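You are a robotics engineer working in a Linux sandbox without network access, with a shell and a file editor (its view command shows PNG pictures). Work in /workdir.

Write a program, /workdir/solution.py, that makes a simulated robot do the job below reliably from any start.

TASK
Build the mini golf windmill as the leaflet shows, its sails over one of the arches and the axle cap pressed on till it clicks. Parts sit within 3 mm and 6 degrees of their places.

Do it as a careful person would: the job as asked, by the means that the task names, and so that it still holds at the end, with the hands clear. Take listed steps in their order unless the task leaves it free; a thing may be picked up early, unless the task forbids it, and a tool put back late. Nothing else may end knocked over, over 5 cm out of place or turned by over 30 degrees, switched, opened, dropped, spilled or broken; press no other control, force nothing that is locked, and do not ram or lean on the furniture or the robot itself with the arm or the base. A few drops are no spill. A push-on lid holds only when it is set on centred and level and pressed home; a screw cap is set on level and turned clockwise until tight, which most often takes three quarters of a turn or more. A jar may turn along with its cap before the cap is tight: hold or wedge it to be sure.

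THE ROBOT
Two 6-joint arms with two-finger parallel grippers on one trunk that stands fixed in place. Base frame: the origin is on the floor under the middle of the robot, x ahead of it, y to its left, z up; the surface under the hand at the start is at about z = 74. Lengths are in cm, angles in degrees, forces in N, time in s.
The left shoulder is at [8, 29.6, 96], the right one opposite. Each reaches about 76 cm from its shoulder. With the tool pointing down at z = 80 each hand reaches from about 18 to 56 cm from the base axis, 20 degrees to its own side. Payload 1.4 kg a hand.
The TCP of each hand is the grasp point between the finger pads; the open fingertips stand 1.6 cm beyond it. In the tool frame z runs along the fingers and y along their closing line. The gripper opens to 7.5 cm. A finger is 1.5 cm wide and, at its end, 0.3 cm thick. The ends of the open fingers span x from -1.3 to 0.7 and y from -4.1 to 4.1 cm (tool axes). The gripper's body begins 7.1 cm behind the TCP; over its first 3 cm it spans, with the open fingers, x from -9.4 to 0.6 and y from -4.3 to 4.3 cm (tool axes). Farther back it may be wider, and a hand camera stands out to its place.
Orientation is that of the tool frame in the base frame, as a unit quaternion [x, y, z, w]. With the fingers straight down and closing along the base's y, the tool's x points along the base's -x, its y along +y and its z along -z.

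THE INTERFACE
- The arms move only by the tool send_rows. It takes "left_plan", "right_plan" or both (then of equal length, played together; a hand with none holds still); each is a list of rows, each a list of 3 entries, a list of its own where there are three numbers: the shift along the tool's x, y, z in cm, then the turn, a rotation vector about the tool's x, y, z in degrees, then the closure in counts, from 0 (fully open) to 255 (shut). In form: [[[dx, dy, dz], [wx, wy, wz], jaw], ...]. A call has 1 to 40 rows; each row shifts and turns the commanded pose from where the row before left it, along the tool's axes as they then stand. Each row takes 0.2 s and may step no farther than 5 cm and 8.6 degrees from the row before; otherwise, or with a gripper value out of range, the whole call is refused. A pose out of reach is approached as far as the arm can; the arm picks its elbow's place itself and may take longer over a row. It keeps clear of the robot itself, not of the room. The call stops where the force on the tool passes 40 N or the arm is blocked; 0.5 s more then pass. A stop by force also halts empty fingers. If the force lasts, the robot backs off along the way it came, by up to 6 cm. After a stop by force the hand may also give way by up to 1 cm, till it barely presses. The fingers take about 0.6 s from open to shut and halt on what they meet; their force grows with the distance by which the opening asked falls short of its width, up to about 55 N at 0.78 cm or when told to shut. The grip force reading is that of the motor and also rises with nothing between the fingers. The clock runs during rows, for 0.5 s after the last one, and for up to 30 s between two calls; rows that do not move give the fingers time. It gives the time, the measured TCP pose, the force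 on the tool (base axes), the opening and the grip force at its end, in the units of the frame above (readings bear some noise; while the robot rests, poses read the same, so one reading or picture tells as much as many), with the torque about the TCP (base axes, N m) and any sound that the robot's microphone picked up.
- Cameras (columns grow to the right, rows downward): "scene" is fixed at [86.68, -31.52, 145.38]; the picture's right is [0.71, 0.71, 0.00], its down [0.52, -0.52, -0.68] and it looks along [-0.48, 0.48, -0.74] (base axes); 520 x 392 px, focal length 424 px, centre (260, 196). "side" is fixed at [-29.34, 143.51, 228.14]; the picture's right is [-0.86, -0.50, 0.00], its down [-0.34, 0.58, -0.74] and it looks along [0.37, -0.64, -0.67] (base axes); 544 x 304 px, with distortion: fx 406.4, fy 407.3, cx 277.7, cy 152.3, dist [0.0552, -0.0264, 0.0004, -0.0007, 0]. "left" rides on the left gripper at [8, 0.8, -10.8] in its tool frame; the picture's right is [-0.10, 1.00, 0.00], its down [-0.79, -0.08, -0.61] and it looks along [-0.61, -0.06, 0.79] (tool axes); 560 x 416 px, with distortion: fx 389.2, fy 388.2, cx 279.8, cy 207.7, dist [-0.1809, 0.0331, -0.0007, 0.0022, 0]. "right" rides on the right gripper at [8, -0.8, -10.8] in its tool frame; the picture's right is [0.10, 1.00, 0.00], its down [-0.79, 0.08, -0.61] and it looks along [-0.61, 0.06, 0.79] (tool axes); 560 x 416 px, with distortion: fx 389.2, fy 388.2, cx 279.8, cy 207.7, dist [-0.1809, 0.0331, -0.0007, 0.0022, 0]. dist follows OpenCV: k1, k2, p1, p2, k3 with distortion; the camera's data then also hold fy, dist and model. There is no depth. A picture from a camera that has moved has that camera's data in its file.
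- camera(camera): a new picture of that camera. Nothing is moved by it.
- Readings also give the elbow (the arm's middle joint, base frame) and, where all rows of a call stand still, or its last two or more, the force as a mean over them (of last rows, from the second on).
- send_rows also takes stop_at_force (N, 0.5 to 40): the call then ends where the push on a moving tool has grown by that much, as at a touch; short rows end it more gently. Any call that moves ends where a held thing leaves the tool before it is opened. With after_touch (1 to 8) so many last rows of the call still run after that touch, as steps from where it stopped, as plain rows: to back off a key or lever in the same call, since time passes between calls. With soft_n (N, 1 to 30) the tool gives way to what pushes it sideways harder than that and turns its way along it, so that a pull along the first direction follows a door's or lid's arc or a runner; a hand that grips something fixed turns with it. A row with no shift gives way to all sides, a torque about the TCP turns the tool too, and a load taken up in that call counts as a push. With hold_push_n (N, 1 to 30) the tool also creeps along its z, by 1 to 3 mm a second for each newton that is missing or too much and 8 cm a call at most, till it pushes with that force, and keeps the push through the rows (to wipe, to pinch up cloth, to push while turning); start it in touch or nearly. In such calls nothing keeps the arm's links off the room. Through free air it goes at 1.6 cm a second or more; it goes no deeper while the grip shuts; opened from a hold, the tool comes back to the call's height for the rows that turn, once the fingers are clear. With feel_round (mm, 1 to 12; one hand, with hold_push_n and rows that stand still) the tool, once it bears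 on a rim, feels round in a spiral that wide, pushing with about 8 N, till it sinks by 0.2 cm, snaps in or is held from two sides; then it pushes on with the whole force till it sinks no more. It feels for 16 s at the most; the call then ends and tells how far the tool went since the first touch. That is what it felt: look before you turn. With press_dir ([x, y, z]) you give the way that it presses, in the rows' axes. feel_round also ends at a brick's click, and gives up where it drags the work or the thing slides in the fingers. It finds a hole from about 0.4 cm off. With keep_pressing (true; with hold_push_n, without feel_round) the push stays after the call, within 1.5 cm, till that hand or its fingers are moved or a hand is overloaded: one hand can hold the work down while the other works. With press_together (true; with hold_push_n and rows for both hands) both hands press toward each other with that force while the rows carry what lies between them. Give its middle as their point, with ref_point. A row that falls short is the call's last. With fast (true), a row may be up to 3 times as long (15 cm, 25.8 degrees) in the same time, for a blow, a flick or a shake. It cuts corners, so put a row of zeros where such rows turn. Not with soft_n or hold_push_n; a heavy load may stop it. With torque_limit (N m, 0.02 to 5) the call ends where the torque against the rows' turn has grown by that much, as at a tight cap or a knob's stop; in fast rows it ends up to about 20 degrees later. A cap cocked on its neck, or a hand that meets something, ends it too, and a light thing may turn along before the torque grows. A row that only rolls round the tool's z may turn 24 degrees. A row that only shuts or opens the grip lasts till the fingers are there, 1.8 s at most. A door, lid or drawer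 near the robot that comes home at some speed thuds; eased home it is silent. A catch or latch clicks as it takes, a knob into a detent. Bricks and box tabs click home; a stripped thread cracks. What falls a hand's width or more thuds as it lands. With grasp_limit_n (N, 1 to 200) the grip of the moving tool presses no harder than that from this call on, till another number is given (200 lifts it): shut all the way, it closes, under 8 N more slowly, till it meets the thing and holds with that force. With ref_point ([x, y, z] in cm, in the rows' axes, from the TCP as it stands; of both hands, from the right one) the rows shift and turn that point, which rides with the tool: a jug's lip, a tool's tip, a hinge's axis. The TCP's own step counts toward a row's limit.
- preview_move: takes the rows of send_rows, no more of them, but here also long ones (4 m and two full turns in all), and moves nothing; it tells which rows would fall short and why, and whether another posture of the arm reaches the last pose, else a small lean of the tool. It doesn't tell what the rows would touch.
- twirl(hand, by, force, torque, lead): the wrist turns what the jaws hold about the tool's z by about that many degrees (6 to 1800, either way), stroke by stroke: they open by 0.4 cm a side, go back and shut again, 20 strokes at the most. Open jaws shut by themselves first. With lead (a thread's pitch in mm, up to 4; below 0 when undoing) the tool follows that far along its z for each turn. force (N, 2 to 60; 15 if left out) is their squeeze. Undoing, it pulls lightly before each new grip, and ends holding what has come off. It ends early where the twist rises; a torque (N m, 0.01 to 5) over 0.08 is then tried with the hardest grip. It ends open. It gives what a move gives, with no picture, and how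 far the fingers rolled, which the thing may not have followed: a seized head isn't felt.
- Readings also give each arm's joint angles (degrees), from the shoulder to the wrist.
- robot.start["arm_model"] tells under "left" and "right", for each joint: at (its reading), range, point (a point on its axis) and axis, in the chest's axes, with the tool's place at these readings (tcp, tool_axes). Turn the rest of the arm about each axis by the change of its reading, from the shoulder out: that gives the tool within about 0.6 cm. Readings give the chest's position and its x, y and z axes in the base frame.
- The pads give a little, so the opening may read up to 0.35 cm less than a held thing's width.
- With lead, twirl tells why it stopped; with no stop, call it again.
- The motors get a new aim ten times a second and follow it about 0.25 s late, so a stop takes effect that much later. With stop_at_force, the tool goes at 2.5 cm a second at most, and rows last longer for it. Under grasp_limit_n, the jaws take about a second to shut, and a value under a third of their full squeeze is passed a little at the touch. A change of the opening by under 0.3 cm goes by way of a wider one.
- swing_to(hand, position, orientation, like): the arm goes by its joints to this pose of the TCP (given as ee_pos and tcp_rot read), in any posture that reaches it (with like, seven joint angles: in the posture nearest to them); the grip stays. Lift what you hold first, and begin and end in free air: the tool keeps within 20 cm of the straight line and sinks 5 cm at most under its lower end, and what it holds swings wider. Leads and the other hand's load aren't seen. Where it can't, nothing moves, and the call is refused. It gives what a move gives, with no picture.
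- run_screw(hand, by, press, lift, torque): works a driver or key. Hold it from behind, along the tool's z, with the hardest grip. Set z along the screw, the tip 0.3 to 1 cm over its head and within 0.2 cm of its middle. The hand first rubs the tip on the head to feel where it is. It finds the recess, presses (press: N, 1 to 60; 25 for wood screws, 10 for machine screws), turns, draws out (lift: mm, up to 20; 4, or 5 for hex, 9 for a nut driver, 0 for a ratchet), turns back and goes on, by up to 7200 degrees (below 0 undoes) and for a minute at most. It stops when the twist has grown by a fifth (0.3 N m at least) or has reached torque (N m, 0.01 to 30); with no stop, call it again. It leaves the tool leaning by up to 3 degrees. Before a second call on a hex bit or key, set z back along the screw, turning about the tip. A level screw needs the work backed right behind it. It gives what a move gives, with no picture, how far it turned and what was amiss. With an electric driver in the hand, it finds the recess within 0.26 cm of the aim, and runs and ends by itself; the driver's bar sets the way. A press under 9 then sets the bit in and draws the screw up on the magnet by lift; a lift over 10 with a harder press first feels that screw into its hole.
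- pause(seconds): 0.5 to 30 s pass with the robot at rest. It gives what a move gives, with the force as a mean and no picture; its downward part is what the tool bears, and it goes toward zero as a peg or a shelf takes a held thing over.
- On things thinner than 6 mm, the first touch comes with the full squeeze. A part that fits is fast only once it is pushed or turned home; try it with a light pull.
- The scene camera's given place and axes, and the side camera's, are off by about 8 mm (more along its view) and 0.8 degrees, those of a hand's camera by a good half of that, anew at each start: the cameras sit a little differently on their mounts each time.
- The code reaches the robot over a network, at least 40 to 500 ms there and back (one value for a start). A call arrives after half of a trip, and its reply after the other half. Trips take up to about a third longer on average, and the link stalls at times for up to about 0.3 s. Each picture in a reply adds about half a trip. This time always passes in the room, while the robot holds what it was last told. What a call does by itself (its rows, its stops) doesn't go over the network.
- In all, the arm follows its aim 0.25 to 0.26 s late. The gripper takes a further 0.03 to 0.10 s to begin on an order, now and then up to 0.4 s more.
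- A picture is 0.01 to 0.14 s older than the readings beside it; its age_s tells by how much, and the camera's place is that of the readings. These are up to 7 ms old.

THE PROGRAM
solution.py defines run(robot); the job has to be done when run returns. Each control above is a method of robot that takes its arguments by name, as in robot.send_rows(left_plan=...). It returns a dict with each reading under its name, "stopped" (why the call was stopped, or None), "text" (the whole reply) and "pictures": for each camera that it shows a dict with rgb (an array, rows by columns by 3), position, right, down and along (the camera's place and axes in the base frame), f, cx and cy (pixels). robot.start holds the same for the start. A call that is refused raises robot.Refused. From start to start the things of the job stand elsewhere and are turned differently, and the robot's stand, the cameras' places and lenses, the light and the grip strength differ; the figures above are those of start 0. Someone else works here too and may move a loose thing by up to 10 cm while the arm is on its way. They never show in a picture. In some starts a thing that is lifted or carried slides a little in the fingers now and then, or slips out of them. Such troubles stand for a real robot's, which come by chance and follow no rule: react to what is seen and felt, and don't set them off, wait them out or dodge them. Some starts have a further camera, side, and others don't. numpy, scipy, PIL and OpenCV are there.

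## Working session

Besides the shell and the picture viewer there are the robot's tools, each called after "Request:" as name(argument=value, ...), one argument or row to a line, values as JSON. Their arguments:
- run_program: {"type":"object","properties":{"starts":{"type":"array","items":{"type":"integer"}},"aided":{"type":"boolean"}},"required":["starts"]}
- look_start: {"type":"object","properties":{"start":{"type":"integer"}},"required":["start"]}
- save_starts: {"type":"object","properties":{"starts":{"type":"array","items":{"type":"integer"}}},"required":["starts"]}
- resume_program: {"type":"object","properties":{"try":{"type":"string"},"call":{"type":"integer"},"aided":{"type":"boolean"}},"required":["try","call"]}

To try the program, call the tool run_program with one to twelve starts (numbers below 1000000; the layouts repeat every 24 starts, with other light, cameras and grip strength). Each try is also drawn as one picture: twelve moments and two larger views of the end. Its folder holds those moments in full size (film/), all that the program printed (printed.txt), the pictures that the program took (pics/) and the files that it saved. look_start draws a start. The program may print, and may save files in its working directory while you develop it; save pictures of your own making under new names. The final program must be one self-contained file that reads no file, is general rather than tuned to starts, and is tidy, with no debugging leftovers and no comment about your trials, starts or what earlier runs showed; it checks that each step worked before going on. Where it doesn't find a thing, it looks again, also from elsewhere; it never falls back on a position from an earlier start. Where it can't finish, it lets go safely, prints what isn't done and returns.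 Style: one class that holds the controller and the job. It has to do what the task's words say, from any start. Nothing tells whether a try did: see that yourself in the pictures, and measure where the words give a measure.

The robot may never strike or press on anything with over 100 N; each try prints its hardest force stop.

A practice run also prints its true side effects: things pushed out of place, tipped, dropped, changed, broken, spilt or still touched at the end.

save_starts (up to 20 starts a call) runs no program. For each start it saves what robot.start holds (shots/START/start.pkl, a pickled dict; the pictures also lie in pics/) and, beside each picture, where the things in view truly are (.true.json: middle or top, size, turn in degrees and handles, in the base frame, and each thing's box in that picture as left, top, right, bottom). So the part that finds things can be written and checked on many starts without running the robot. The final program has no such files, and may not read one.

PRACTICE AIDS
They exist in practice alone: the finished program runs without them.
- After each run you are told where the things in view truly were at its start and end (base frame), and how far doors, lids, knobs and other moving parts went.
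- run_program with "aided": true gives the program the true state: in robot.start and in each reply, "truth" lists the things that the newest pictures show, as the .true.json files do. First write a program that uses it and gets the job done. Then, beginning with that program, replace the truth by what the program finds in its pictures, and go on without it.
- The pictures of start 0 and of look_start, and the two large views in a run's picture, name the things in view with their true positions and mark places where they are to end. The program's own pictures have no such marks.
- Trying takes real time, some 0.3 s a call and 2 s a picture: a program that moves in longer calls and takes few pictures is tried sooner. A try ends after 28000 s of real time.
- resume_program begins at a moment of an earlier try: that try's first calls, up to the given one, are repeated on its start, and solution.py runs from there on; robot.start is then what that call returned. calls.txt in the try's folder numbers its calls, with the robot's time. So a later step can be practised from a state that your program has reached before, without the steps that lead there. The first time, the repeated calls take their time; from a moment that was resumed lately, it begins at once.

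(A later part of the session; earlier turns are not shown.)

```bash
cd /workdir && cat src/a_geom.py src/b_colour.py src/c_solid.py src/d_kit.py
```

```text
"""Builds the mini golf windmill with two arms, guided by edge models fitted to the pictures.

Lengths are in cm, joint angles in radians and poses are 4 x 4 matrices. "World" is the frame of the
work board: its origin lies on the table under the board's middle, x points away from the robot.
"""
import itertools
from types import SimpleNamespace as Record

import cv2
import numpy as np
from scipy import ndimage
from scipy.linalg import block_diag
from scipy.spatial.transform import Rotation

# ---------------------------------------------------------------- geometry

EYE = np.eye(3)
X, Y, Z = EYE
DEGREE = np.pi / 180
norm, inv = np.linalg.norm, np.linalg.inv


def unit(v):
    return v / (norm(v, axis=-1, keepdims=True) + 1e-12)


def rot(w):
    """Rotation matrices of rotation vectors."""
    return Rotation.from_rotvec(w.reshape(-1, 3)).as_matrix().reshape(w.shape + (3,))


def rotvec(T):
    return Rotation.from_matrix(T[..., :3, :3]).as_rotvec()


def turn(axis, degrees):
    return rot(np.multiply.outer(np.radians(degrees), axis))


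def axes_of(x, y, z):
    """The rotation whose axes come nearest to these."""
    u, _, v = np.linalg.svd(np.array([x, y, z], float).T)
    return u @ v


def pose(p=(0, 0, 0), R=EYE):
    T = np.zeros(np.broadcast_shapes(np.shape(p)[:-1], R.shape[:-2]) + (4, 4))
    T[..., :3, :3], T[..., :3, 3], T[..., 3, 3] = R, p, 1
    return T


def apply(T, points):
    """The points moved by one pose, or by each of many."""
    moved = np.asarray(points, float) @ T[..., :3, :3].swapaxes(-1, -2)
    return moved + (T[:3, 3] if T.ndim == 2 else T[..., None, :3, 3])


def nudge(T, d):
    """T shifted by d[:3] and turned about its own origin by d[3:], both in the outer axes."""
    return pose(T[:3, 3] + d[..., :3], rot(d[..., 3:]) @ T[:3, :3])


def gap(A, B):
    """The nudge that takes B to A."""
    return np.concatenate([A[..., :3, 3] - B[:3, 3], rotvec(A[..., :3, :3] @ B[:3, :3].T)], -1)


def shifted(T, v):
    return pose(T[..., :3, 3] + v, T[..., :3, :3])


def spread(cm, degrees, R=EYE):
    """Covariance of a nudge with these standard deviations along and about the axes of R."""
    axes = block_diag(R[:3, :3], R[:3, :3]) * np.r_[np.ones(3) * cm, np.ones(3) * np.radians(degrees)]
    return axes @ axes.T


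def limited(v, length):
    return v * min(1, length / (norm(v) + 1e-12))


def across(v, direction):
    return v - (v @ direction) * direction


FACETS = unit(np.array(sorted(itertools.product((-1.0, 0.0, 1.0), repeat=3), key=norm)[1:]))


def hull(points, margin=0.0):
    """A convex hull with 26 facets, as rows of normal and offset. The first six make a box."""
    return np.c_[FACETS, -(np.asarray(points) @ FACETS.T).max(0) - margin]


def box(xs, ys, zs):
    return hull(list(itertools.product(xs, ys, zs)))


def capsule(a, b, radius):
    T = pose(a, np.linalg.svd([b - a])[2].T)
    return hull(apply(inv(T), [a, b]), radius) @ inv(T)


def distance(points, hulls):
    """How far the points are from the nearest hull, up to 8 cm."""
    flat = np.c_[points.reshape(-1, 3), np.ones(points.size // 3)].T.copy()
    least = np.full(flat.shape[1], 8.0)
    for planes in hulls:
        near = np.flatnonzero((planes[:6] @ flat).max(0) < least)
        least[near] = np.minimum(least[near], (planes @ flat[:, near]).max(0))
    return least.reshape(points.shape[:-1])


def screened(points, eye, hulls):
    """Whether one of the hulls lies between each point and the eye."""
    hidden = np.zeros(len(points), bool)
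    for planes in hulls:
        a = planes[:, :3] @ points.T + planes[:, 3:]
        b = planes[:, :3] @ eye[:, None] + planes[:, 3:]
        if b.max() > 0:
            t = a / (a - b - 1e-9)
            hidden |= (np.where(a > b, t, 0).max(0, initial=0)
                       < np.where(a > b, 1, t).min(0, initial=1))
    return hidden


# ---------------------------------------------------------------- colours

# Mean and spread of log(red / green), log(blue / green) and log brightness, after white balance.
COLOURS = {
    "any": (0.0, 0.0, 4.5, 99.0, 99.0, 99.0),
    "green": (-0.47, -0.37, 4.76, 0.24, 0.18, 0.7),
    "board": (0.21, -0.09, 4.57, 0.13, 0.13, 0.7),
    "wood": (0.22, -0.23, 4.60, 0.17, 0.17, 0.9),
    "card": (0.26, -0.23, 4.75, 0.15, 0.16, 0.9),
    "flute": (0.27, -0.18, 4.60, 0.28, 0.22, 0.9),
    "cork": (0.29, -0.26, 4.70, 0.15, 0.16, 0.9),
    "red": (0.88, -0.06, 4.40, 0.32, 0.20, 0.9),
    "white": (0.05, 0.02, 5.40, 0.13, 0.13, 0.6),
    "grey": (0.10, -0.01, 4.95, 0.12, 0.11, 0.8),
    "blue": (-0.18, 0.38, 4.65, 0.25, 0.20, 0.8),
    "yellow": (0.26, -0.80, 4.75, 0.18, 0.28, 0.9),
    "hole": (0.25, -0.25, 3.60, 0.60, 0.60, 0.7),
    "finger": (0.07, 0.05, 4.10, 0.17, 0.17, 0.7),
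}
COLOUR_INDEX = {name: i for i, name in enumerate(COLOURS)}
COLOUR_TABLE = np.array(list(COLOURS.values()), np.float32)


def likeness(tones, colour):
    """How well tones (..., 3) match the colours with these indices, from 0 to 1."""
    row = COLOUR_TABLE[colour]
    off = (tones - row[..., :3]) / row[..., 3:]
    return np.exp(-0.5 * np.einsum("...i,...i", off, off))


# ---------------------------------------------------------------- solids

# The outline's two axes and the extrusion's axis of a prism, as columns.
ALONG = {"z": EYE, "x": np.array([Y, Z, X]).T, "y": np.array([X, Z, -Y]).T}


def rect(x, y, half_x, half_y):
    return np.array([[-1, -1], [1, -1], [1, 1], [-1, 1]]) * [half_x, half_y] + [x, y]


def circle(x, y, radius, corners=28):
    a = np.arange(corners) * 2 * np.pi / corners
    return np.c_[np.cos(a), np.sin(a)] * radius * 1.004 + [x, y]


def mirrored(right_half):
    """A counter-clockwise outline from its right half, listed from the bottom up."""
    half = np.array(right_half, float)
    return np.vstack([half, half[::-1] * [-1, 1]])


def sides_of(outline):
    """Each side's ends and outward normal, and the normal of the side before it."""
    a = np.c_[outline, np.zeros(len(outline))]
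    b = np.roll(a, -1, 0)
    normals = unit(np.cross(b - a, Z))
    return zip(a, b, normals, np.roll(normals, 1, 0))


def prism(outline, low, high, axis, ends, sides=None, marks=(), smooth=False, rims=(-1, 1)):
    """An extruded outline with the colours of its ends and sides, and marks drawn on its ends.

    A mark is (outline, colour, end), with end 1 for the high end and -1 for the low one. `rims`
    names the ends whose rims are sharp; `smooth` sides show only as an outline. An edge is stored
    as its two ends, its faces' normals, the ways into these faces, their colours, and whether it
    shows only as an outline.
    """
    sides, rows = sides or ends, []
    for a, b, normal, before in sides_of(outline):
        for end in rims:
            up = Z * (high if end > 0 else low)
            rows.append((a + up, b + up, Z * end, normal, -normal, -Z * end, ends, sides, False))
        if np.cross(before, normal)[2] > 0 or before @ normal < 0.8:
            rows.append((a + Z * low, a + Z * high, normal, before, np.cross(Z, normal),
                         np.cross(before, Z), sides, sides, smooth or before @ normal > 0.8))
    for mark, colour, end in marks:
        up = Z * (high if end > 0 else low)
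        for a, b, normal, _ in sides_of(mark):
            rows.append((a + up, b + up, Z * end, Z * end, normal, -normal, ends, colour, False))
    edges = np.array([row[:6] for row in rows]) @ ALONG[axis].T
    corners = edges[:, :2].reshape(-1, 3)
    middle = (corners.min(0) + corners.max(0)) / 2
    return Record(outline=np.array(outline, float), low=low, high=high, axes=ALONG[axis],
                  edges=edges, colours=[[COLOUR_INDEX[name] for name in row[6:8]] for row in rows],
                  only_outline=[row[8] for row in rows], middle=middle,
                  radius=norm(corners - middle, axis=1).max())


def wire(corners, inside, colour, facing):
    """Lines on the outline of a thing that lies on the side of `inside`."""
    edges = np.array([(a, b, facing, -facing, inside - a, inside - a)
                      for a, b in zip(corners, corners[1:])])
    return Record(outline=None, edges=edges, colours=[[COLOUR_INDEX[colour]] * 2] * len(edges),
                  only_outline=[False] * len(edges))


def hides(solid, points, eye):
    """Whether the prism lies between each point and the eye, all in its own frame."""
    hidden = np.zeros(len(points), bool)
    rays, away = unit(eye - points), solid.middle - points
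    near = np.flatnonzero((away * away).sum(1) - (away * rays).sum(1) ** 2 < solid.radius ** 2 + 0.1)
    if len(near) == 0:
        return hidden
    start = (points[near] + 0.03 * rays[near]) @ solid.axes
    way = eye @ solid.axes - start
    ends = np.array([solid.low + 1e-3, solid.high - 1e-3])
    t = np.clip(np.sort((ends - start[:, 2:]) / (way[:, 2:] + 1e-12)), 0, 1)
    keep = t[:, 1] > t[:, 0]
    near, start, way, t = near[keep], start[keep], way[keep], t[keep]
    a = solid.outline[None] - start[:, None, :2]
    e = np.roll(solid.outline, -1, 0) - solid.outline
    wx, wy = way[:, :1], way[:, 1:2]
    det = wx * e[:, 1] - wy * e[:, 0] + 1e-12
    on_ray = (a[..., 0] * e[:, 1] - a[..., 1] * e[:, 0]) / det
    on_side = (a[..., 0] * wy - a[..., 1] * wx) / det
    crossing = (on_side >= 0) & (on_side < 1) & (on_ray > t[:, :1])
    hidden[near] = (crossing.sum(1) % 2 == 1) | (crossing & (on_ray < t[:, 1:])).any(1)
    return hidden


def make_shape(pieces, step=0.4, hulls=None):
    """A rigid thing made of prisms, with sample points along all its edges."""
    edges = np.concatenate([p.edges for p in pieces])
    lengths = norm(edges[:, 1] - edges[:, 0], axis=1)
    counts = np.maximum(1, np.round(lengths / step)).astype(int)
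    edge = np.repeat(np.arange(len(edges)), counts)
    share = np.concatenate([(np.arange(n) + 0.5) / n for n in counts])[:, None]
    edges = edges[edge]
    return Record(solids=[p for p in pieces if p.outline is not None], edge=edge,
                  points=edges[:, 0] * (1 - share) + edges[:, 1] * share,
                  tangents=unit(edges[:, 1] - edges[:, 0]), normals=edges[:, 2:4],
                  inwards=edges[:, 4:6], lengths=(lengths / counts)[edge],
                  colours=np.concatenate([p.colours for p in pieces])[edge],
                  only_outline=np.concatenate([p.only_outline for p in pieces])[edge],
                  hulls=np.array(hulls or [hull(p.edges[:, :2].reshape(-1, 3)) for p in pieces]))


def hulls_of(body):
    return list(body.shape.hulls @ inv(body.T))


# ---------------------------------------------------------------- the kit

TABLE = 74.0  # in the robot's base frame
BOARD_HALF, BOARD_TOP = np.array([15.0, 27.0]), 0.6
MILL = np.array([6.5, 0.0, 2.4])  # the middle of the base's top
WALL_HEIGHT, WALL_Y, ARCH_X = 7.5, 3.8, 3.2
AXLE_Z, AXLE_ROOT, AXLE_TIP = 2.0, -2.5, -7.1  # in the head's frame


def block(x, y, half_x, half_y, top):
    outline = mirrored([[half_x - 0.25, -half_y], [half_x, 0.25 - half_y], [half_x, half_y - 0.25],
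                        [half_x - 0.25, half_y]])
    return prism(outline + [x, y], BOARD_TOP, top, "z", "wood", smooth=True)


def ring(radius, bore, low, high, colour, inside="hole"):
    marks = [(circle(0, 0, bore, 16 if bore < 1 else 28), inside, end) for end in (-1, 1)]
    return prism(circle(0, 0, radius), low, high, "z", colour, marks=marks, smooth=True)


def make_shapes():
    base_marks = [(rect(MILL[0], y, 1.6, 0.33), "hole", 1) for y in (-WALL_Y, WALL_Y)]
    base_marks.append((rect(MILL[0], 0, 6.99, 0.15), "any", 1))
    deck_marks = [(rect(0, y, 1.25, 0.37), "any", end) for y in (-WALL_Y, WALL_Y) for end in (-1, 1)]
    plain = mirrored([[1.35, -1.1], [1.55, -0.9], [1.55, 0], [4.8, 0], [4.8, 7.5], [3.75, 7.5],
                      [3.55, 7.3], [3.55, 3.75], [2.85, 3.75], [2.85, 7.3], [2.65, 7.5], [1.2, 7.5],
                      [1.2, 8.5], [1.0, 8.7]])
    bow = [[2.5 * np.sin(a), 3.2 + 2.5 * np.cos(a)] for a in np.radians([0.1, 30, 60, 90])]
    arch = mirrored(bow + [[2.5, 0], [3.25, 0], [3.45, 0.2], [3.45, 3.78], [4.15, 3.78],
                           [4.15, 0.2], [4.35, 0], [5.4, 0], [5.4, 7.48]])
    blade = np.array([[0.8, -0.73], [8.25, -0.73], [8.25, 2.42], [3.4, 2.04], [0.8, 0.62]])
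    blades = [prism(blade @ turn(Z, a)[:2, :2].T, 0, 0.6, "z", "white", "flute")
              for a in (0, 90, 180, 270)]
    gable = [[-2.48, 0], [2.48, 0], [2.48, 3.55], [0, 5.6], [-2.48, 3.55]]
    card = (-0.3, 0.3)
    return {
        "board": make_shape([prism(rect(0, 0, *BOARD_HALF), 0, BOARD_TOP, "z", "board"),
                             prism(rect(MILL[0], 0, 7, 9.5), BOARD_TOP, MILL[2], "z", "green", "wood",
                                   base_marks),
                             block(8, 20, 5.5, 6, 2.2), block(-7.5, 20, 5.5, 6.2, 2.6),
                             block(-7.5, 1.5, 2.8, 2.8, 3.1)], 0.5),
        "plain wall": make_shape([prism(plain, *card, "y", "card", "flute")], 0.4,
                                 [box((-4.8, 4.8), card, (0, 7.5)), box((-1.2, 1.2), card, (7, 8.7)),
                                  box((-1.55, 1.55), card, (-1.1, 1))]),
        "arched wall": make_shape([prism(arch, *card, "x", "red", "flute")], 0.4,
                                  [box(card, (-5.4, 5.4), (5, 7.5)), box(card, (2.5, 5.4), (0, 7)),
                                   box(card, (-5.4, -2.5), (0, 7))]),
        "deck": make_shape([prism(rect(0, 0, 5, 6), 0, 0.6, "z", "card", "flute", deck_marks),
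                            prism(circle(0, 0, 1.89), 0.6, 2.4, "z", "cork", smooth=True, rims=(-1,)),
                            prism(circle(0, 0, 1.65), 2.75, 2.8, "z", "cork", smooth=True, rims=(1,))]),
        "tube": make_shape([ring(2.25, 1.93, -4.5, 4.5, "grey", "any")]),
        "head": make_shape([prism(gable, AXLE_ROOT, 2.5, "x", "red"),
                            prism(circle(0, AXLE_Z, 0.4, 12), AXLE_TIP + 0.1, AXLE_ROOT, "x", "wood",
                                  smooth=True),
                            prism(circle(0, 0, 1.89), -1.6, 0, "z", "cork", smooth=True, rims=()),
                            prism(circle(0, 0, 1.65), -2, -1.95, "z", "cork", smooth=True, rims=(-1,))],
                           0.3),
        "spacer": make_shape([ring(1.2, 0.43, -0.8, 0.8, "cork")], 0.25),
        "sails": make_shape(blades + [ring(1.4, 0.44, 0.6, 1.8, "blue"),
                                      prism(circle(0, 0, 1.1), 0, 0.6, "z", "white", smooth=True,
                                            rims=())]),
        "cap": make_shape([prism(circle(0, 0, 1.4), 0, 1.3, "z", "yellow", smooth=True)], 0.25),
    }


SHAPES = make_shapes()
```

```bash
cd /workdir && cat src/e_arm.py src/f_see.py src/g_parts.py
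```

```text
# ---------------------------------------------------------------- the arms

JOINTS = [0, 1, 3, 4, 5, 6]  # the readings' entries that move
JOINT_AXES = np.array([Z, Y, Y, Y, X, Z])
STIFFNESS = np.array([320.0, 320, 320, 40, 40, 40])  # N m per radian
OPENING = 7.5
PAD = np.array([-0.1, 0, 0.75])  # the middle of the fingertips, in the tool frame

# A finger's cross-sections: tool z, back and front x, and thickness.
FINGER = np.array([[-8, -9.4, 0.9, 2.4], [-6, -9.4, 0.9, 2.4], [-5.3, -6.4, 0.9, 2.3],
                   [-3.4, -4.75, 0.9, 1.45], [-1.5, -2.95, 0.9, 0.62], [0, -1.65, 0.88, 0.42],
                   [1.12, -0.71, 0.86, 0.3], [1.56, 0.45, 0.6, 0.25]])
# The fingers' outlines as the hand's camera sees them, with y counted from the pad.
FINGER_TIP = [[-0.71, -0.03, 1.12], [0.55, 0.03, 1.54], [0.86, 0.16, 1.15], [0.89, 0.62, -1.56]]
FINGER_LINES = (np.array([[-5.24, 0.23, -4.04]] + FINGER_TIP + [[0.91, 2.31, -5.66]]),
                np.array([[-4.71, 0.19, -3.36]] + FINGER_TIP + [[0.82, 2.23, -5.22]]))
PALM = ((-9.4, 0.9), (-4.5, 4.5), (-10.1, -6.2))


def finger_shape(side, width):
    return make_shape([wire((line + Y * width / 2) * [1, s, 1], np.array([-0.3, s * (0.5 + width / 2), -3]),
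                            "finger", unit(X - Z)) for line, s in zip(FINGER_LINES, (-side, side))], 0.15)


def finger_points(levels, width):
    """Points round both fingers' cross-sections at these levels: (finger, level, point, 3)."""
    back, front, thick = (np.interp(levels, FINGER[:, 0], column) for column in FINGER.T[1:])
    one = np.array([[x, width / 2 + y, levels] for x in (back, (back + front) / 2, front)
                    for y in (0 * thick, thick)]).transpose(2, 0, 1)
    return np.array([one, one * [1, -1, 1]])


def make_arm(start, name):
    """An arm's chain from the robot's own model, with its errors still unknown."""
    model = start["arm_model"][name]
    at, limits, points, axes = (np.array(model[key], float)[JOINTS]
                                for key in ("at", "range", "point", "axis"))
    sign = np.sign(axes[0, 2])
    scale, zero = DEGREE * np.array([sign, 1, 1, 1, sign, sign]), np.array([0, 0, 0, 0, 90, 0])
    arm = Record(name=name, side=-sign, limits=np.sort((limits.T - zero) * scale, 0),
                 links=np.zeros((7, 3)), motors=(at - zero) * scale)
    points[0, 2] = points[1, 2]
    points[4:] = points[4] + axes[4] * ((points[5] - points[4]) @ axes[4])
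    steps = np.diff(np.vstack([np.zeros(3), points, model["tcp"]]), axis=0)
    turns = np.concatenate([[EYE], frames(arm, arm.motors)[:6, :3, :3]])
    arm.links = np.einsum("ni,nij->nj", steps, turns)
    arm.chest = pose(start["chest position"], axes_of(*start["chest axes"]))
    tool = pose(start[name + "_ee_pos"], arm.chest[:3, :3] @ axes_of(*model["tool_axes"]))
    arm.told_mount = inv(tool) @ camera_pose(start["pictures"][name])
    # What is estimated: four kinds of joint error, the chest's pose in the world, the camera's mount.
    arm.errors, arm.base, arm.mount = np.zeros((4, 6)), arm.chest, arm.told_mount
    arm.cov = block_diag(np.diag(np.repeat(ERROR_SPREAD, 6) ** 2), spread([1.8, 1.8, 0.5], [0.7, 0.9, 1]),
                         spread([0.3, 0.3, 0.6], 0.35, arm.mount))
    arm.command, arm.in_step, arm.jaw, arm.width, arm.held = arm.motors, False, 0, OPENING, None
    return arm


def frames(arm, q):
    """The poses of the six links and the tool in the chest's frame: (..., 7, 4, 4)."""
    steps = pose(arm.links, rot(np.concatenate([JOINT_AXES * q[..., None], 0 * q[..., None, :3]], -2)))
    return np.stack(list(itertools.accumulate(np.moveaxis(steps, -3, 0), np.matmul)), -3)


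def tool_at(arm, q):
    return arm.base @ frames(arm, q)[..., 6, :, :]


def solve(arm, T):
    """Joint angles that put the tool at T in the chest's frame; not a number where none do."""
    x, z = T[..., :3, 0], T[..., :3, 2]
    wrist = T[..., :3, 3] - T[..., :3, :3] @ arm.links[6] - arm.links[0]
    swing = np.arctan2(wrist[..., 1], wrist[..., 0])
    c, s = np.cos(swing), np.sin(swing)

    def in_plane(v):
        return v[..., 2] + 1j * (v[..., 0] * c + v[..., 1] * s)

    _, shoulder, upper, fore, hand = (link[2] + 1j * link[0] for link in arm.links[:5])
    down = np.exp(1j * np.angle(in_plane(z)))
    reach = in_plane(wrist) - shoulder - hand * down
    cosine = (abs(reach) ** 2 - abs(upper) ** 2 - abs(fore) ** 2) / (2 * abs(upper) * abs(fore))
    elbow = np.arccos(np.where(abs(cosine) < 1, cosine, np.nan)) - np.angle(fore / upper)
    lift = np.angle(reach) - np.angle(upper + fore * np.exp(1j * elbow))
    pitch = np.angle(down * np.exp(-1j * (lift + elbow)))
    sway = np.arctan2(z[..., 0] * s - z[..., 1] * c, abs(in_plane(z)))
    roll = np.arctan2((x[..., 1] * c - x[..., 0] * s) / np.cos(sway), (in_plane(x) / down).imag)
    return np.stack([swing, lift, elbow, pitch, sway, roll], -1)


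def joints_for(arm, T):
    return solve(arm, inv(arm.base) @ T)


def jacobian(arm, q, point):
    """The nudge of a pose at this point of the world for a turn of each joint."""
    links = arm.base @ frames(arm, q)[:6]
    axes = np.einsum("nij,nj->ni", links[:, :3, :3], JOINT_AXES)
    return np.c_[np.cross(axes, point - links[:, :3, 3]), axes].T


# A joint's true angle differs from its motor's by an offset, a sag per N m of weight, a play that
# follows the weight's sign, and a rest that holds only near the present posture.
ERROR_SPREAD = np.radians([2.0, 0.3, 0.5, 0.1])


def error_terms(arm, q):
    links = frames(arm, q)
    P = links[:, :3, 3]
    centres = np.array([P[0], (P[1] + P[2]) / 2, (P[2] + P[3]) / 2, 0.3 * P[3] + 0.7 * P[4],
                        apply(links[5], 3.5 * Z), apply(links[5], 7.6 * Z)])
    weights = np.triu(np.tile([0, 13.7, 9.8, 4.4, 3.9, 6.9], (6, 1)))
    moments = np.cross(weights @ centres - weights.sum(1)[:, None] * P[:6], -Z) / 100
    torque = np.einsum("nij,nj,ni->n", links[:6, :3, :3], JOINT_AXES, moments)
    return np.array([np.ones(6), torque, np.tanh(torque / 0.1), np.ones(6)])


def joint_errors(arm, q):
    return (arm.errors * error_terms(arm, q)).sum(0)


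def motors_for(arm, q):
    return q - joint_errors(arm, q - joint_errors(arm, q))


def set_motors(arm, motors):
    """Takes over a reading of the motors and reckons where the arm truly is."""
    keep = np.exp(-norm(motors - arm.motors) / (25 * DEGREE))
    fade = np.r_[np.ones(18), np.full(6, keep), np.ones(12)]
    arm.cov = arm.cov * np.outer(fade, fade) + np.diag(1 - fade ** 2) * ERROR_SPREAD[3] ** 2
    arm.errors[3] *= keep
    arm.motors, arm.q = motors, motors + joint_errors(arm, motors)
    arm.tool = tool_at(arm, arm.q)
    if arm.held:
        arm.held.T = arm.tool @ arm.grip


def camera_terms(arm):
    """How the hand camera's pose follows each of the things that are estimated."""
    eye = (arm.tool @ arm.mount)[:3, 3]
    J = jacobian(arm, arm.q, eye)
    lever = np.cross(EYE, eye - arm.base[:3, 3]).T
    return np.hstack([J * term for term in error_terms(arm, arm.motors)]
                     + [np.block([[EYE, lever], [0 * EYE, EYE]]), np.kron(np.eye(2), arm.tool[:3, :3])])


def learn(arm, terms, before, moved, after):
    """Kalman step for a camera pose that a fit has moved, its covariance narrowing as given."""
    gain = arm.cov @ terms.T @ inv(before)
    step = gain @ moved
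    arm.cov = arm.cov - gain @ (before - after) @ gain.T
    arm.errors = arm.errors + step[:24].reshape(4, 6)
    arm.base, arm.mount = nudge(arm.base, step[24:30]), nudge(arm.mount, step[30:])
    set_motors(arm, arm.motors)


def limbs(arm, q):
    """The arm and the hand's camera as capsules in the world: ends, radius, number of samples."""
    links = arm.base @ frames(arm, q)
    camera = apply(arm.told_mount, -1.2 * Z)

    def at(link, point=np.zeros(3)):
        return links[..., link, :3, :3] @ point + links[..., link, :3, 3]

    return [(at(1), at(2), 4.5, 3), (at(2), at(2, arm.links[3] * X), 4.5, 2),
            (at(2, arm.links[3] * X), at(3), 3.5, 8), (at(3, -Y), at(3, Y), 3.8, 2),
            (at(4), at(4, -5 * X), 3.6, 3), (at(4), at(5, 5.5 * Z), 3.3, 3),
            (at(5, 3 * Z), at(6, camera), 0.7, 7), (at(6, camera), at(6, camera + 0.1 * X), 1.8, 1)]


def hand_hulls(width):
    levels = finger_points(FINGER[:, 0], width)
    return np.array([hull(finger[i:i + 2].reshape(-1, 3)) for finger in levels
                     for i in range(len(FINGER) - 1)] + [box(*PALM)])


def arm_hulls(arm, q, width):
    return list(hand_hulls(width) @ inv(tool_at(arm, q))) + [capsule(*limb[:3]) for limb in limbs(arm, q)]


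def hand_cloud(width):
    """Points on the gripper in the tool frame, and the room that each needs."""
    fingers = finger_points(np.r_[1.56, 1.12, np.arange(0.6, -3, -0.6), np.arange(-3, -6.5, -1)], width)
    fingers = fingers.reshape(-1, 3)
    palm = list(itertools.product(np.linspace(*PALM[0], 6), np.linspace(*PALM[1], 6), PALM[2]))
    return np.vstack([fingers, palm]), np.r_[0.1 + 0.05 * (1.56 - fingers[:, 2]), np.full(len(palm), 0.6)]


def clearance(arm, q, width, hulls, load=np.zeros((0, 3))):
    """For each posture: the spare room of the whole arm, and of all but its fingertips and load."""
    hand, needs = hand_cloud(width)
    clouds, needs = [apply(tool_at(arm, q), np.vstack([hand, load]))], [needs, np.zeros(len(load))]
    for a, b, radius, count in limbs(arm, q):
        clouds.append(np.linspace(b, a, count, endpoint=False, axis=1))
        needs.append(np.full(count, radius + 0.4))
    needs = np.concatenate(needs)
    spare = distance(np.concatenate(clouds, 1), hulls) - needs
    return spare.min(1), spare[:, needs > 0.25].min(1)


def strain(arm, q):
    """A cost that grows near the joints' limits and the stretched elbow; infinite beyond them."""
    motors = np.nan_to_num(q - arm.errors[0], nan=9.0)
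    room = np.minimum(motors - arm.limits[0], arm.limits[1] - motors) / DEGREE
    room[..., 2] = np.minimum(room[..., 2] - 15, (motors[..., 2] / DEGREE - 20) / 2)
    room[..., 4] -= 12
    return np.where(room.min(-1) > 3, np.exp((3 - np.maximum(room, 3)) / 7).sum(-1), np.inf)


# ---------------------------------------------------------------- seeing

SCAN_STEP = 0.5  # pixels


def camera_pose(picture):
    return pose(picture["position"], axes_of(picture["right"], picture["down"], picture["along"]))


def make_view(name, picture, cast):
    """A picture with its camera's pose, the covariance of that pose and what screens its sight."""
    rgb = np.asarray(picture["rgb"], np.float32)
    red, green, blue = np.log(rgb + 12).transpose(2, 0, 1)
    tones = np.dstack([red - green, blue - green, np.log(rgb.mean(2) + 12)]) - cast
    return Record(name=name, size=np.array(rgb.shape[1::-1]), level=np.sqrt(rgb + 20),
                  tones=tones.astype(np.float32), dist=np.array(picture.get("dist", np.zeros(5))),
                  focal=np.array([picture["f"], picture.get("fy", picture["f"])]),
                  centre=np.array([picture["cx"], picture["cy"]]) - 0.5,
                  T=camera_pose(picture), cov=spread(0.9, 0.7), screens=[])


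def project(view, points):
    x, y, depth = np.moveaxis((points - view.T[:3, 3]) @ view.T[:3, :3], -1, 0)
    x, y = x / np.maximum(depth, 0.01), y / np.maximum(depth, 0.01)
    k1, k2, p1, p2, k3 = view.dist
    r2 = np.minimum(x * x + y * y, 1.5)
    k = 1 + r2 * (k1 + r2 * (k2 + r2 * k3)) + np.clip(2 * p1 * y + 2 * p2 * x, -0.1, 0.1)
    return np.stack([x * k + p2 * r2, y * k + p1 * r2], -1) * view.focal + view.centre


def sample(image, pixels):
    flat = np.clip(pixels, -9, 3000).astype(np.float32).reshape(-1, 2)
    padded = np.resize(flat, (len(flat) // 1000 + 1, 1000, 2))
    values = cv2.remap(image, padded, None, cv2.INTER_LINEAR)
    return values.reshape(-1, 3)[:len(flat)].reshape(pixels.shape[:-1] + (3,))


def shows(view, pixels):
    u, v = pixels[..., 0], pixels[..., 1]
    return (u > 3) & (v > 3) & (u < view.size[0] - 4) & (v < view.size[1] - 4)


def sees(view, points, bodies):
    """Which of the points are in the picture, hidden neither by the bodies nor by the robot."""
    seen = shows(view, project(view, points))
    for body in bodies:
        back = inv(body.T)
        local, eye = apply(back, points), apply(back, view.T[:3, 3])
        for solid in body.shape.solids:
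            seen[seen] = ~hides(solid, local[seen], eye)
    seen[seen] = ~screened(apply(inv(view.T), points[seen]), np.zeros(3), view.screens)
    return seen


def outline_of(shape, T, eye):
    """The edge points of a shape that face the eye, with the colours to expect on both sides."""
    to_eye = unit(apply(inv(T), eye) - shape.points)
    facing = np.einsum("nij,nj->ni", shape.normals, to_eye)
    crease = (facing > 0).all(1)
    i = np.flatnonzero((facing > 0).any(1) & ~(crease & (shape.only_outline | (facing.min(1) < 0.15))))
    sideways = np.cross(shape.tangents[i], to_eye[i])
    side = np.einsum("nkj,nj->nk", shape.inwards[i], sideways)
    colours = [np.where((facing[i] > 0.1) & (side * sign > 0), shape.colours[i], 0).max(1)
               for sign in (-1, 1)]
    return (apply(T, shape.points[i]), shape.tangents[i] @ T[:3, :3].T, sideways @ T[:3, :3].T,
            np.stack(colours, 1), shape.lengths[i], shape.edge[i])


def find_edges(view, bodies, others, reach):
    """The bodies' edge points that the view should show, and the picture's edges near each."""
    rows = [outline_of(body.shape, body.T, view.T[:3, 3]) for body in bodies]
    columns = [np.concatenate(column) for column in zip(*rows)]
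    columns.append(np.repeat(np.arange(len(rows)), [len(row[0]) for row in rows]))
    seen = sees(view, columns[0], bodies + [b for b in others if b not in bodies])
    points, tangents, _, colours, lengths, edge, body = (column[seen] for column in columns)
    pixels = project(view, points)
    slope = np.stack([project(view, points + 1e-3 * e) - pixels for e in EYE], 2) / 1e-3
    along = np.einsum("nij,nj->ni", slope, tangents)
    normal = unit(along) @ [[0, 1], [-1, 0]]
    bins = int(np.ceil(reach / SCAN_STEP)) + 4
    steps = np.arange(-bins, bins + 1) * SCAN_STEP
    line = pixels[:, None] + steps[:, None] * normal[:, None]
    level, tones = (sum(sample(image, line + k * unit(along)[:, None]) for k in (-1.2, 0, 1.2)) / 3
                    for image in (view.level, view.tones))
    change = ndimage.gaussian_filter1d(level, 1.3, axis=1, order=1) / SCAN_STEP
    grey = change.mean(2, keepdims=True)
    size = np.sqrt(grey[..., 0] ** 2 + 1.5 * ((change - grey) ** 2).sum(2))
    before, here, after = size[:, 3:-5], size[:, 4:-4], size[:, 5:-3]
    peak = (here > before) & (here >= after) & (here > 0.1) & shows(view, line[:, 4:-4])
    strength = peak * here ** 2 / (here ** 2 + 0.2 ** 2)
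    for colour, beside in zip(colours.T, (tones[:, :-8], tones[:, 8:])):
        strength = strength * np.minimum(1, 0.05 + 1.6 * likeness(beside, colour[:, None]))
    place = steps[4:-4] + SCAN_STEP / 2 * (before - after) / np.minimum(before - 2 * here + after, -1e-9)
    best = np.argsort(-strength, axis=1)[:, :5]
    strength = np.take_along_axis(strength, best, 1)
    return Record(points=points, pixels=pixels, body=body, edge=edge + 10000 * body,
                  gain=np.einsum("ni,nij->nj", normal, slope), strength=strength,
                  weight=np.minimum(norm(along, axis=1) * lengths / 6, 1.5),
                  offset=np.where(strength > 0, np.take_along_axis(place, best, 1), 999.0))


def edge_terms(edges, T):
    """Pixels that each edge point moves along its normal for a nudge of the pose T."""
    return np.c_[edges.gain, np.cross(edges.points - T[:3, 3], edges.gain)]


def joined(sets):
    return Record(**{key: np.concatenate([vars(s)[key] for s in sets]) for key in vars(sets[0])},
                  view=np.repeat(np.arange(len(sets)), [len(s.points) for s in sets]))


def match(offset, strength, moved, width):
    """For points moved so far along their normals: the edge that suits each best, and how well."""
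    suits = strength / (1 + ((offset - moved[..., None]) / width) ** 2) ** 2
    best = suits.argmax(-1)[..., None]
    return (np.take_along_axis(np.broadcast_to(offset, suits.shape), best, -1)[..., 0],
            np.take_along_axis(suits, best, -1)[..., 0])


def best_nudge(J, edges, mean, cov, tries=200):
    """Searches the whole prior for the nudge that lays most points on edges of the picture."""
    rng = np.random.default_rng(0)
    share = np.minimum(1, edges.weight * 300 / edges.weight.sum()) + 1e-9
    some = rng.random(len(J)) < share
    J, offset, strength = J[some], edges.offset[some], edges.strength[some]
    weight = (edges.weight / share)[some]
    d, P = np.tile(mean, (tries, 1)), np.tile(cov, (tries, 1, 1))
    chance = weight * strength.max(1) + 1e-9
    for _ in range(12):
        i = rng.choice(len(J), tries, p=chance / chance.sum())
        PJ = np.einsum("hij,hj->hi", P, J[i])
        variance = (PJ * J[i]).sum(1) + 1.0
        miss = offset[i] - (J[i] * d).sum(1)[:, None]
        odds = strength[i] ** 2 * np.exp(-0.5 * miss ** 2 / variance[:, None])
        odds = np.c_[odds, np.full(tries, 0.02)]
        k = (np.log(odds + 1e-30) + rng.gumbel(size=odds.shape)).argmax(1)
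        gain = PJ / variance[:, None] * (k < offset.shape[1])[:, None]
        d += gain * miss[np.arange(tries), k % offset.shape[1]][:, None]
        P -= gain[:, :, None] * PJ[:, None]
    d[0] = 0
    info = inv(cov)
    outer = (J[:, :, None] * J[:, None]).reshape(len(J), -1)
    for width, keep in ((4.0, tries // 4), (3.0, tries // 8), (2.0, tries // 8), (2.0, 1)):
        aim, suits = match(offset, strength, d @ J.T, width)
        score = suits @ weight - 0.5 * (((d - mean) @ info) * (d - mean)).sum(1)
        top = np.argsort(-score)[:keep]
        w = suits[top] * weight
        d = np.linalg.solve((w @ outer).reshape(-1, 6, 6) + info,
                            ((w * aim[top]) @ J + info @ mean)[..., None])[..., 0]
    return d[0]


def lock(thing, views, bodies, others):
    """Moves a body or a view, within its covariance, to where the edges roughly agree."""
    prior, sign = thing.T, -1 if thing in views else 1
    edges = joined([find_edges(view, bodies, others, 1) for view in views])
    if edges.weight.sum() < 4:
        return
    J = edge_terms(edges, thing.T)
    doubt = np.sqrt(((J @ thing.cov) * J).sum(1))
    doubts = [np.percentile(np.r_[0, doubt[edges.view == i]], 80) for i in range(len(views))]
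    for factor, limit in ((2.5, 60), (0.7, 16)):
        if factor * max(doubts) > 3:
            edges = joined([find_edges(view, bodies, others, np.clip(factor * doubt, 3, limit))
                            for view, doubt in zip(views, doubts)])
            if edges.weight.sum() >= 4:
                J = sign * edge_terms(edges, thing.T)
                thing.T = nudge(thing.T, best_nudge(J, edges, gap(prior, thing.T), thing.cov))


def fit(views, bodies, others=(), seek=()):
    """Moves the views and the bodies within their covariances until the bodies' edges lie on those
    in the pictures, and narrows the covariances. The things in `seek` may be many pixels off.
    Notes on each thing how much of its edges was to be `expected` and what `share` was found."""
    things = views + bodies
    priors = [thing.T for thing in things]
    for thing in seek:
        if thing in views:
            lock(thing, [thing], [b for b in bodies if b not in seek], bodies + list(others))
        else:
            lock(thing, views, [thing], bodies + list(others))
    info = block_diag(*[inv(thing.cov) for thing in things])
    for widths in ((3.0, 2.0, 2.0), (1.5, 1.2, 1.2)):
        edges = joined([find_edges(view, bodies, others, 4) for view in views])
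        own = np.c_[edges.view[:, None] == range(len(views)), edges.body[:, None] == range(len(bodies))]
        J = np.hstack([edge_terms(edges, thing.T) * own[:, [i]] * (-1 if i < len(views) else 1)
                       for i, thing in enumerate(things)])
        group = np.unique(edges.edge * len(views) + edges.view, return_inverse=True)[1]
        pull = info @ np.concatenate([gap(prior, thing.T) for prior, thing in zip(priors, things)])
        d = np.zeros(len(pull))
        for width in widths:
            aim, suits = match(edges.offset, edges.strength, J @ d, width)
            # The points of one edge share their error, so a long edge counts less than its length.
            w = suits * edges.weight
            w = w / (0.4 ** 2 + 0.25 ** 2 * np.bincount(group, w)[group])
            cov = inv(info + (J.T * w) @ J)
            d = cov @ (pull + (w * aim) @ J)
        for thing, step in zip(things, d.reshape(-1, 6)):
            thing.T = nudge(thing.T, step)
    found = edges.weight * (match(edges.offset, edges.strength, J @ d, 1.5)[1] > 0.15)
    for i, thing in enumerate(things):
        thing.cov = cov[6 * i:6 * i + 6, 6 * i:6 * i + 6]
        thing.expected = edges.weight @ own[:, i]
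        thing.share = found @ own[:, i] / (thing.expected + 1e-6)


def resemblance(view, shape, R, spots, margin):
    """How much the picture looks like the shape, turned by R, at each of the spots: 0 to 1."""
    scores = np.zeros(len(spots))
    tiles = np.floor(spots[:, :2] / 16) @ [1, 100]
    for tile in np.unique(tiles):
        here = np.flatnonzero(tiles == tile)
        T = pose(spots[here].mean(0), R)
        points, _, sideways, colours, lengths, _ = outline_of(shape, T, view.T[:3, 3])
        local, eye = apply(inv(T), points), apply(inv(T), view.T[:3, 3])
        weight = lengths * norm(sideways, axis=1)
        for solid in shape.solids:
            weight = weight * ~hides(solid, local, eye)
        count = int(np.clip(weight.sum() / 4, 32, 120))
        i = np.searchsorted(weight.cumsum(), (np.arange(count) + 0.5) / count * weight.sum())
        pairs = (points[i] - T[:3, 3])[:, None] + unit(sideways[i])[:, None] * [[-margin], [margin]]
        pixels = project(view, spots[here, None, None] + pairs)
        tones = sample(view.tones, pixels)
        contrast = (tones[:, :, 0] - tones[:, :, 1]) ** 2 @ [3, 3, 1]
        alike = (likeness(tones, colours[i]) * shows(view, pixels)).prod(2)
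        scores[here] = (alike * contrast / (contrast + 0.05)).mean(1)
    return scores


# ---------------------------------------------------------------- the leaflet's steps

def spins(count):
    return pose(R=turn(Z, np.arange(count) * 360 / count))


def pinches(point, closing, width, tilts, cost=0.0, floor=None, down=-Z):
    """Grasps of a point along the closing line, the fingers tilted about that line: the tool's
    pose in the part's frame, the width and a cost. With `floor`, the fingertips reach that level."""
    grasps = []
    for z, y in itertools.product(turn(closing, np.array(tilts)) @ down, (closing, -closing)):
        R = axes_of(np.cross(y, z), y, z)
        T = pose(point - R @ PAD, R)
        if floor is not None:
            T = shifted(T, down * (floor * down[2] - (apply(T, FINGER_TIP) @ down).max()))
        grasps.append((T, width, cost))
    return grasps


def make_body(name, kind, T=None, **fields):
    return Record(name=name, kind=kind, shape=SHAPES[kind], T=T, cov=spread(0.05, 0.5), share=0.0,
                  expected=0.0, **fields)


def make_part(name, kind, grasps, twins, rests, on, seat, gates, tip, push, rack=None):
    """A part that goes, along its own -z, to `seat` in the frame of the body `on`.

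    `twins` are the turns that leave it the same, `rests` the ways it can lie loose, `gates` the
    distances from the seat at which it has to find an opening, `tip` the level of its leading end,
    `push` the force that seats it, and `rack` its place in the board's racks, if it has one.
    """
    fitting = [(T, width, cost + 1 + T[2, 2]) for T, width, cost in grasps
               if distance(apply(T, hand_cloud(width + 0.5)[0]), SHAPES[kind].hulls).min() > 0.05]
    poses, widths, costs = map(np.array, zip(*fitting))
    return make_body(name, kind, None if rack is None else pose(rack), grasps=poses, widths=widths,
                     costs=costs, twins=twins, round=len(twins) > 2, rests=rests, on=on, seat=seat,
                     gates=gates, tip=Z * tip, push=push, done=False)


def make_parts():
    all_round, steep = np.arange(-180, 180, 10), np.arange(-60, 61, 10)
    flips = pose(R=turn(X, np.array([0, 180])))
    either_end = (flips[:, None] @ spins(24)).reshape(-1, 4, 4)
    on_side, upside_down = turn(X, 90), turn(X, 180)
    plain = [grasp for x, z, cost in [(0, 6.2, 0), (1.5, 6.2, 0.1), (-1.5, 6.2, 0.1)]
             for grasp in pinches([x, 0, z], Y, 0.6, np.arange(-70, 71, 10), cost)]
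    arched = [grasp for y in (-4.2, -2.2, -1.1, 0, 1.1, 2.2, 4.2)
              for grasp in pinches([0, y, 6.4], X, 0.6, np.arange(-80, 81, 10), 0.05 * y * y)]
    deck = [grasp for R in turn(Z, np.arange(0, 180, 15))
            for grasp in pinches([0, 0, 2], R @ Y, 3.78, steep, floor=0.85)]
    tube = [grasp for z in (1, 2.6) for grasp in pinches([0, 0, z], Y, 4.5, np.arange(0, 101, 10))]
    head = pinches([0, 0, 1.9], Y, 4.96, all_round)
    spacer = pinches([0, 0, 0], Y, 2.4, np.arange(0, 61, 10), floor=-0.5)
    sails = pinches([0, 0, 1], Y, 2.8, np.arange(0, 41, 10), floor=0.8)
    cap = pinches([0, 0, 1], Y, 2.8, np.arange(0, 41, 10), floor=0.22)

    def on_axle(x):
        return pose([AXLE_ROOT - x, 0, AXLE_Z], turn(Y, -90))

    return [
        make_part("first plain wall", "plain wall", plain, spins(2), [on_side], "board",
                  pose(MILL - Y * WALL_Y), [1.1], -1.1, 6, rack=(8, 17, 2.2)),
        make_part("second plain wall", "plain wall", plain, spins(2), [on_side], "board",
                  pose(MILL + Y * WALL_Y), [1.1], -1.1, 6, rack=(8, 23, 2.2)),
        make_part("first arched wall", "arched wall", arched, spins(2), [turn(Y, 90)], "board",
                  pose(MILL + X * ARCH_X), [7.5, 3.75], 0, 6, rack=(-4.5, 20, 1)),
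        make_part("second arched wall", "arched wall", arched, spins(2), [turn(Y, 90)], "board",
                  pose(MILL - X * ARCH_X), [7.5, 3.75], 0, 6, rack=(-10.5, 20, 1)),
        make_part("deck", "deck", deck, spins(2), [EYE], "board",
                  pose(MILL + Z * WALL_HEIGHT), [1.2], 0, 6),
        make_part("tube", "tube", tube, either_end, [EYE, on_side], "deck",
                  pose(Z * 5.1), [2.2], -4.5, 6),
        make_part("head", "head", head, spins(1), [on_side, on_side.T], "tube",
                  pose(Z * 4.5), [2.0], -2.0, 6, rack=(-7.5, 1.5, 3.1)),
        make_part("spacer", "spacer", spacer, either_end, [EYE, on_side], "head",
                  on_axle(0.8), [4.6], -0.8, 2),
        make_part("sails", "sails", sails, spins(24), [EYE, upside_down], "head",
                  on_axle(1.6), [3.0], 0, 2),
        make_part("cap", "cap", cap, spins(24), [EYE, on_side], "head",
                  on_axle(3.6), [1.0], 0, 10),
    ]
```

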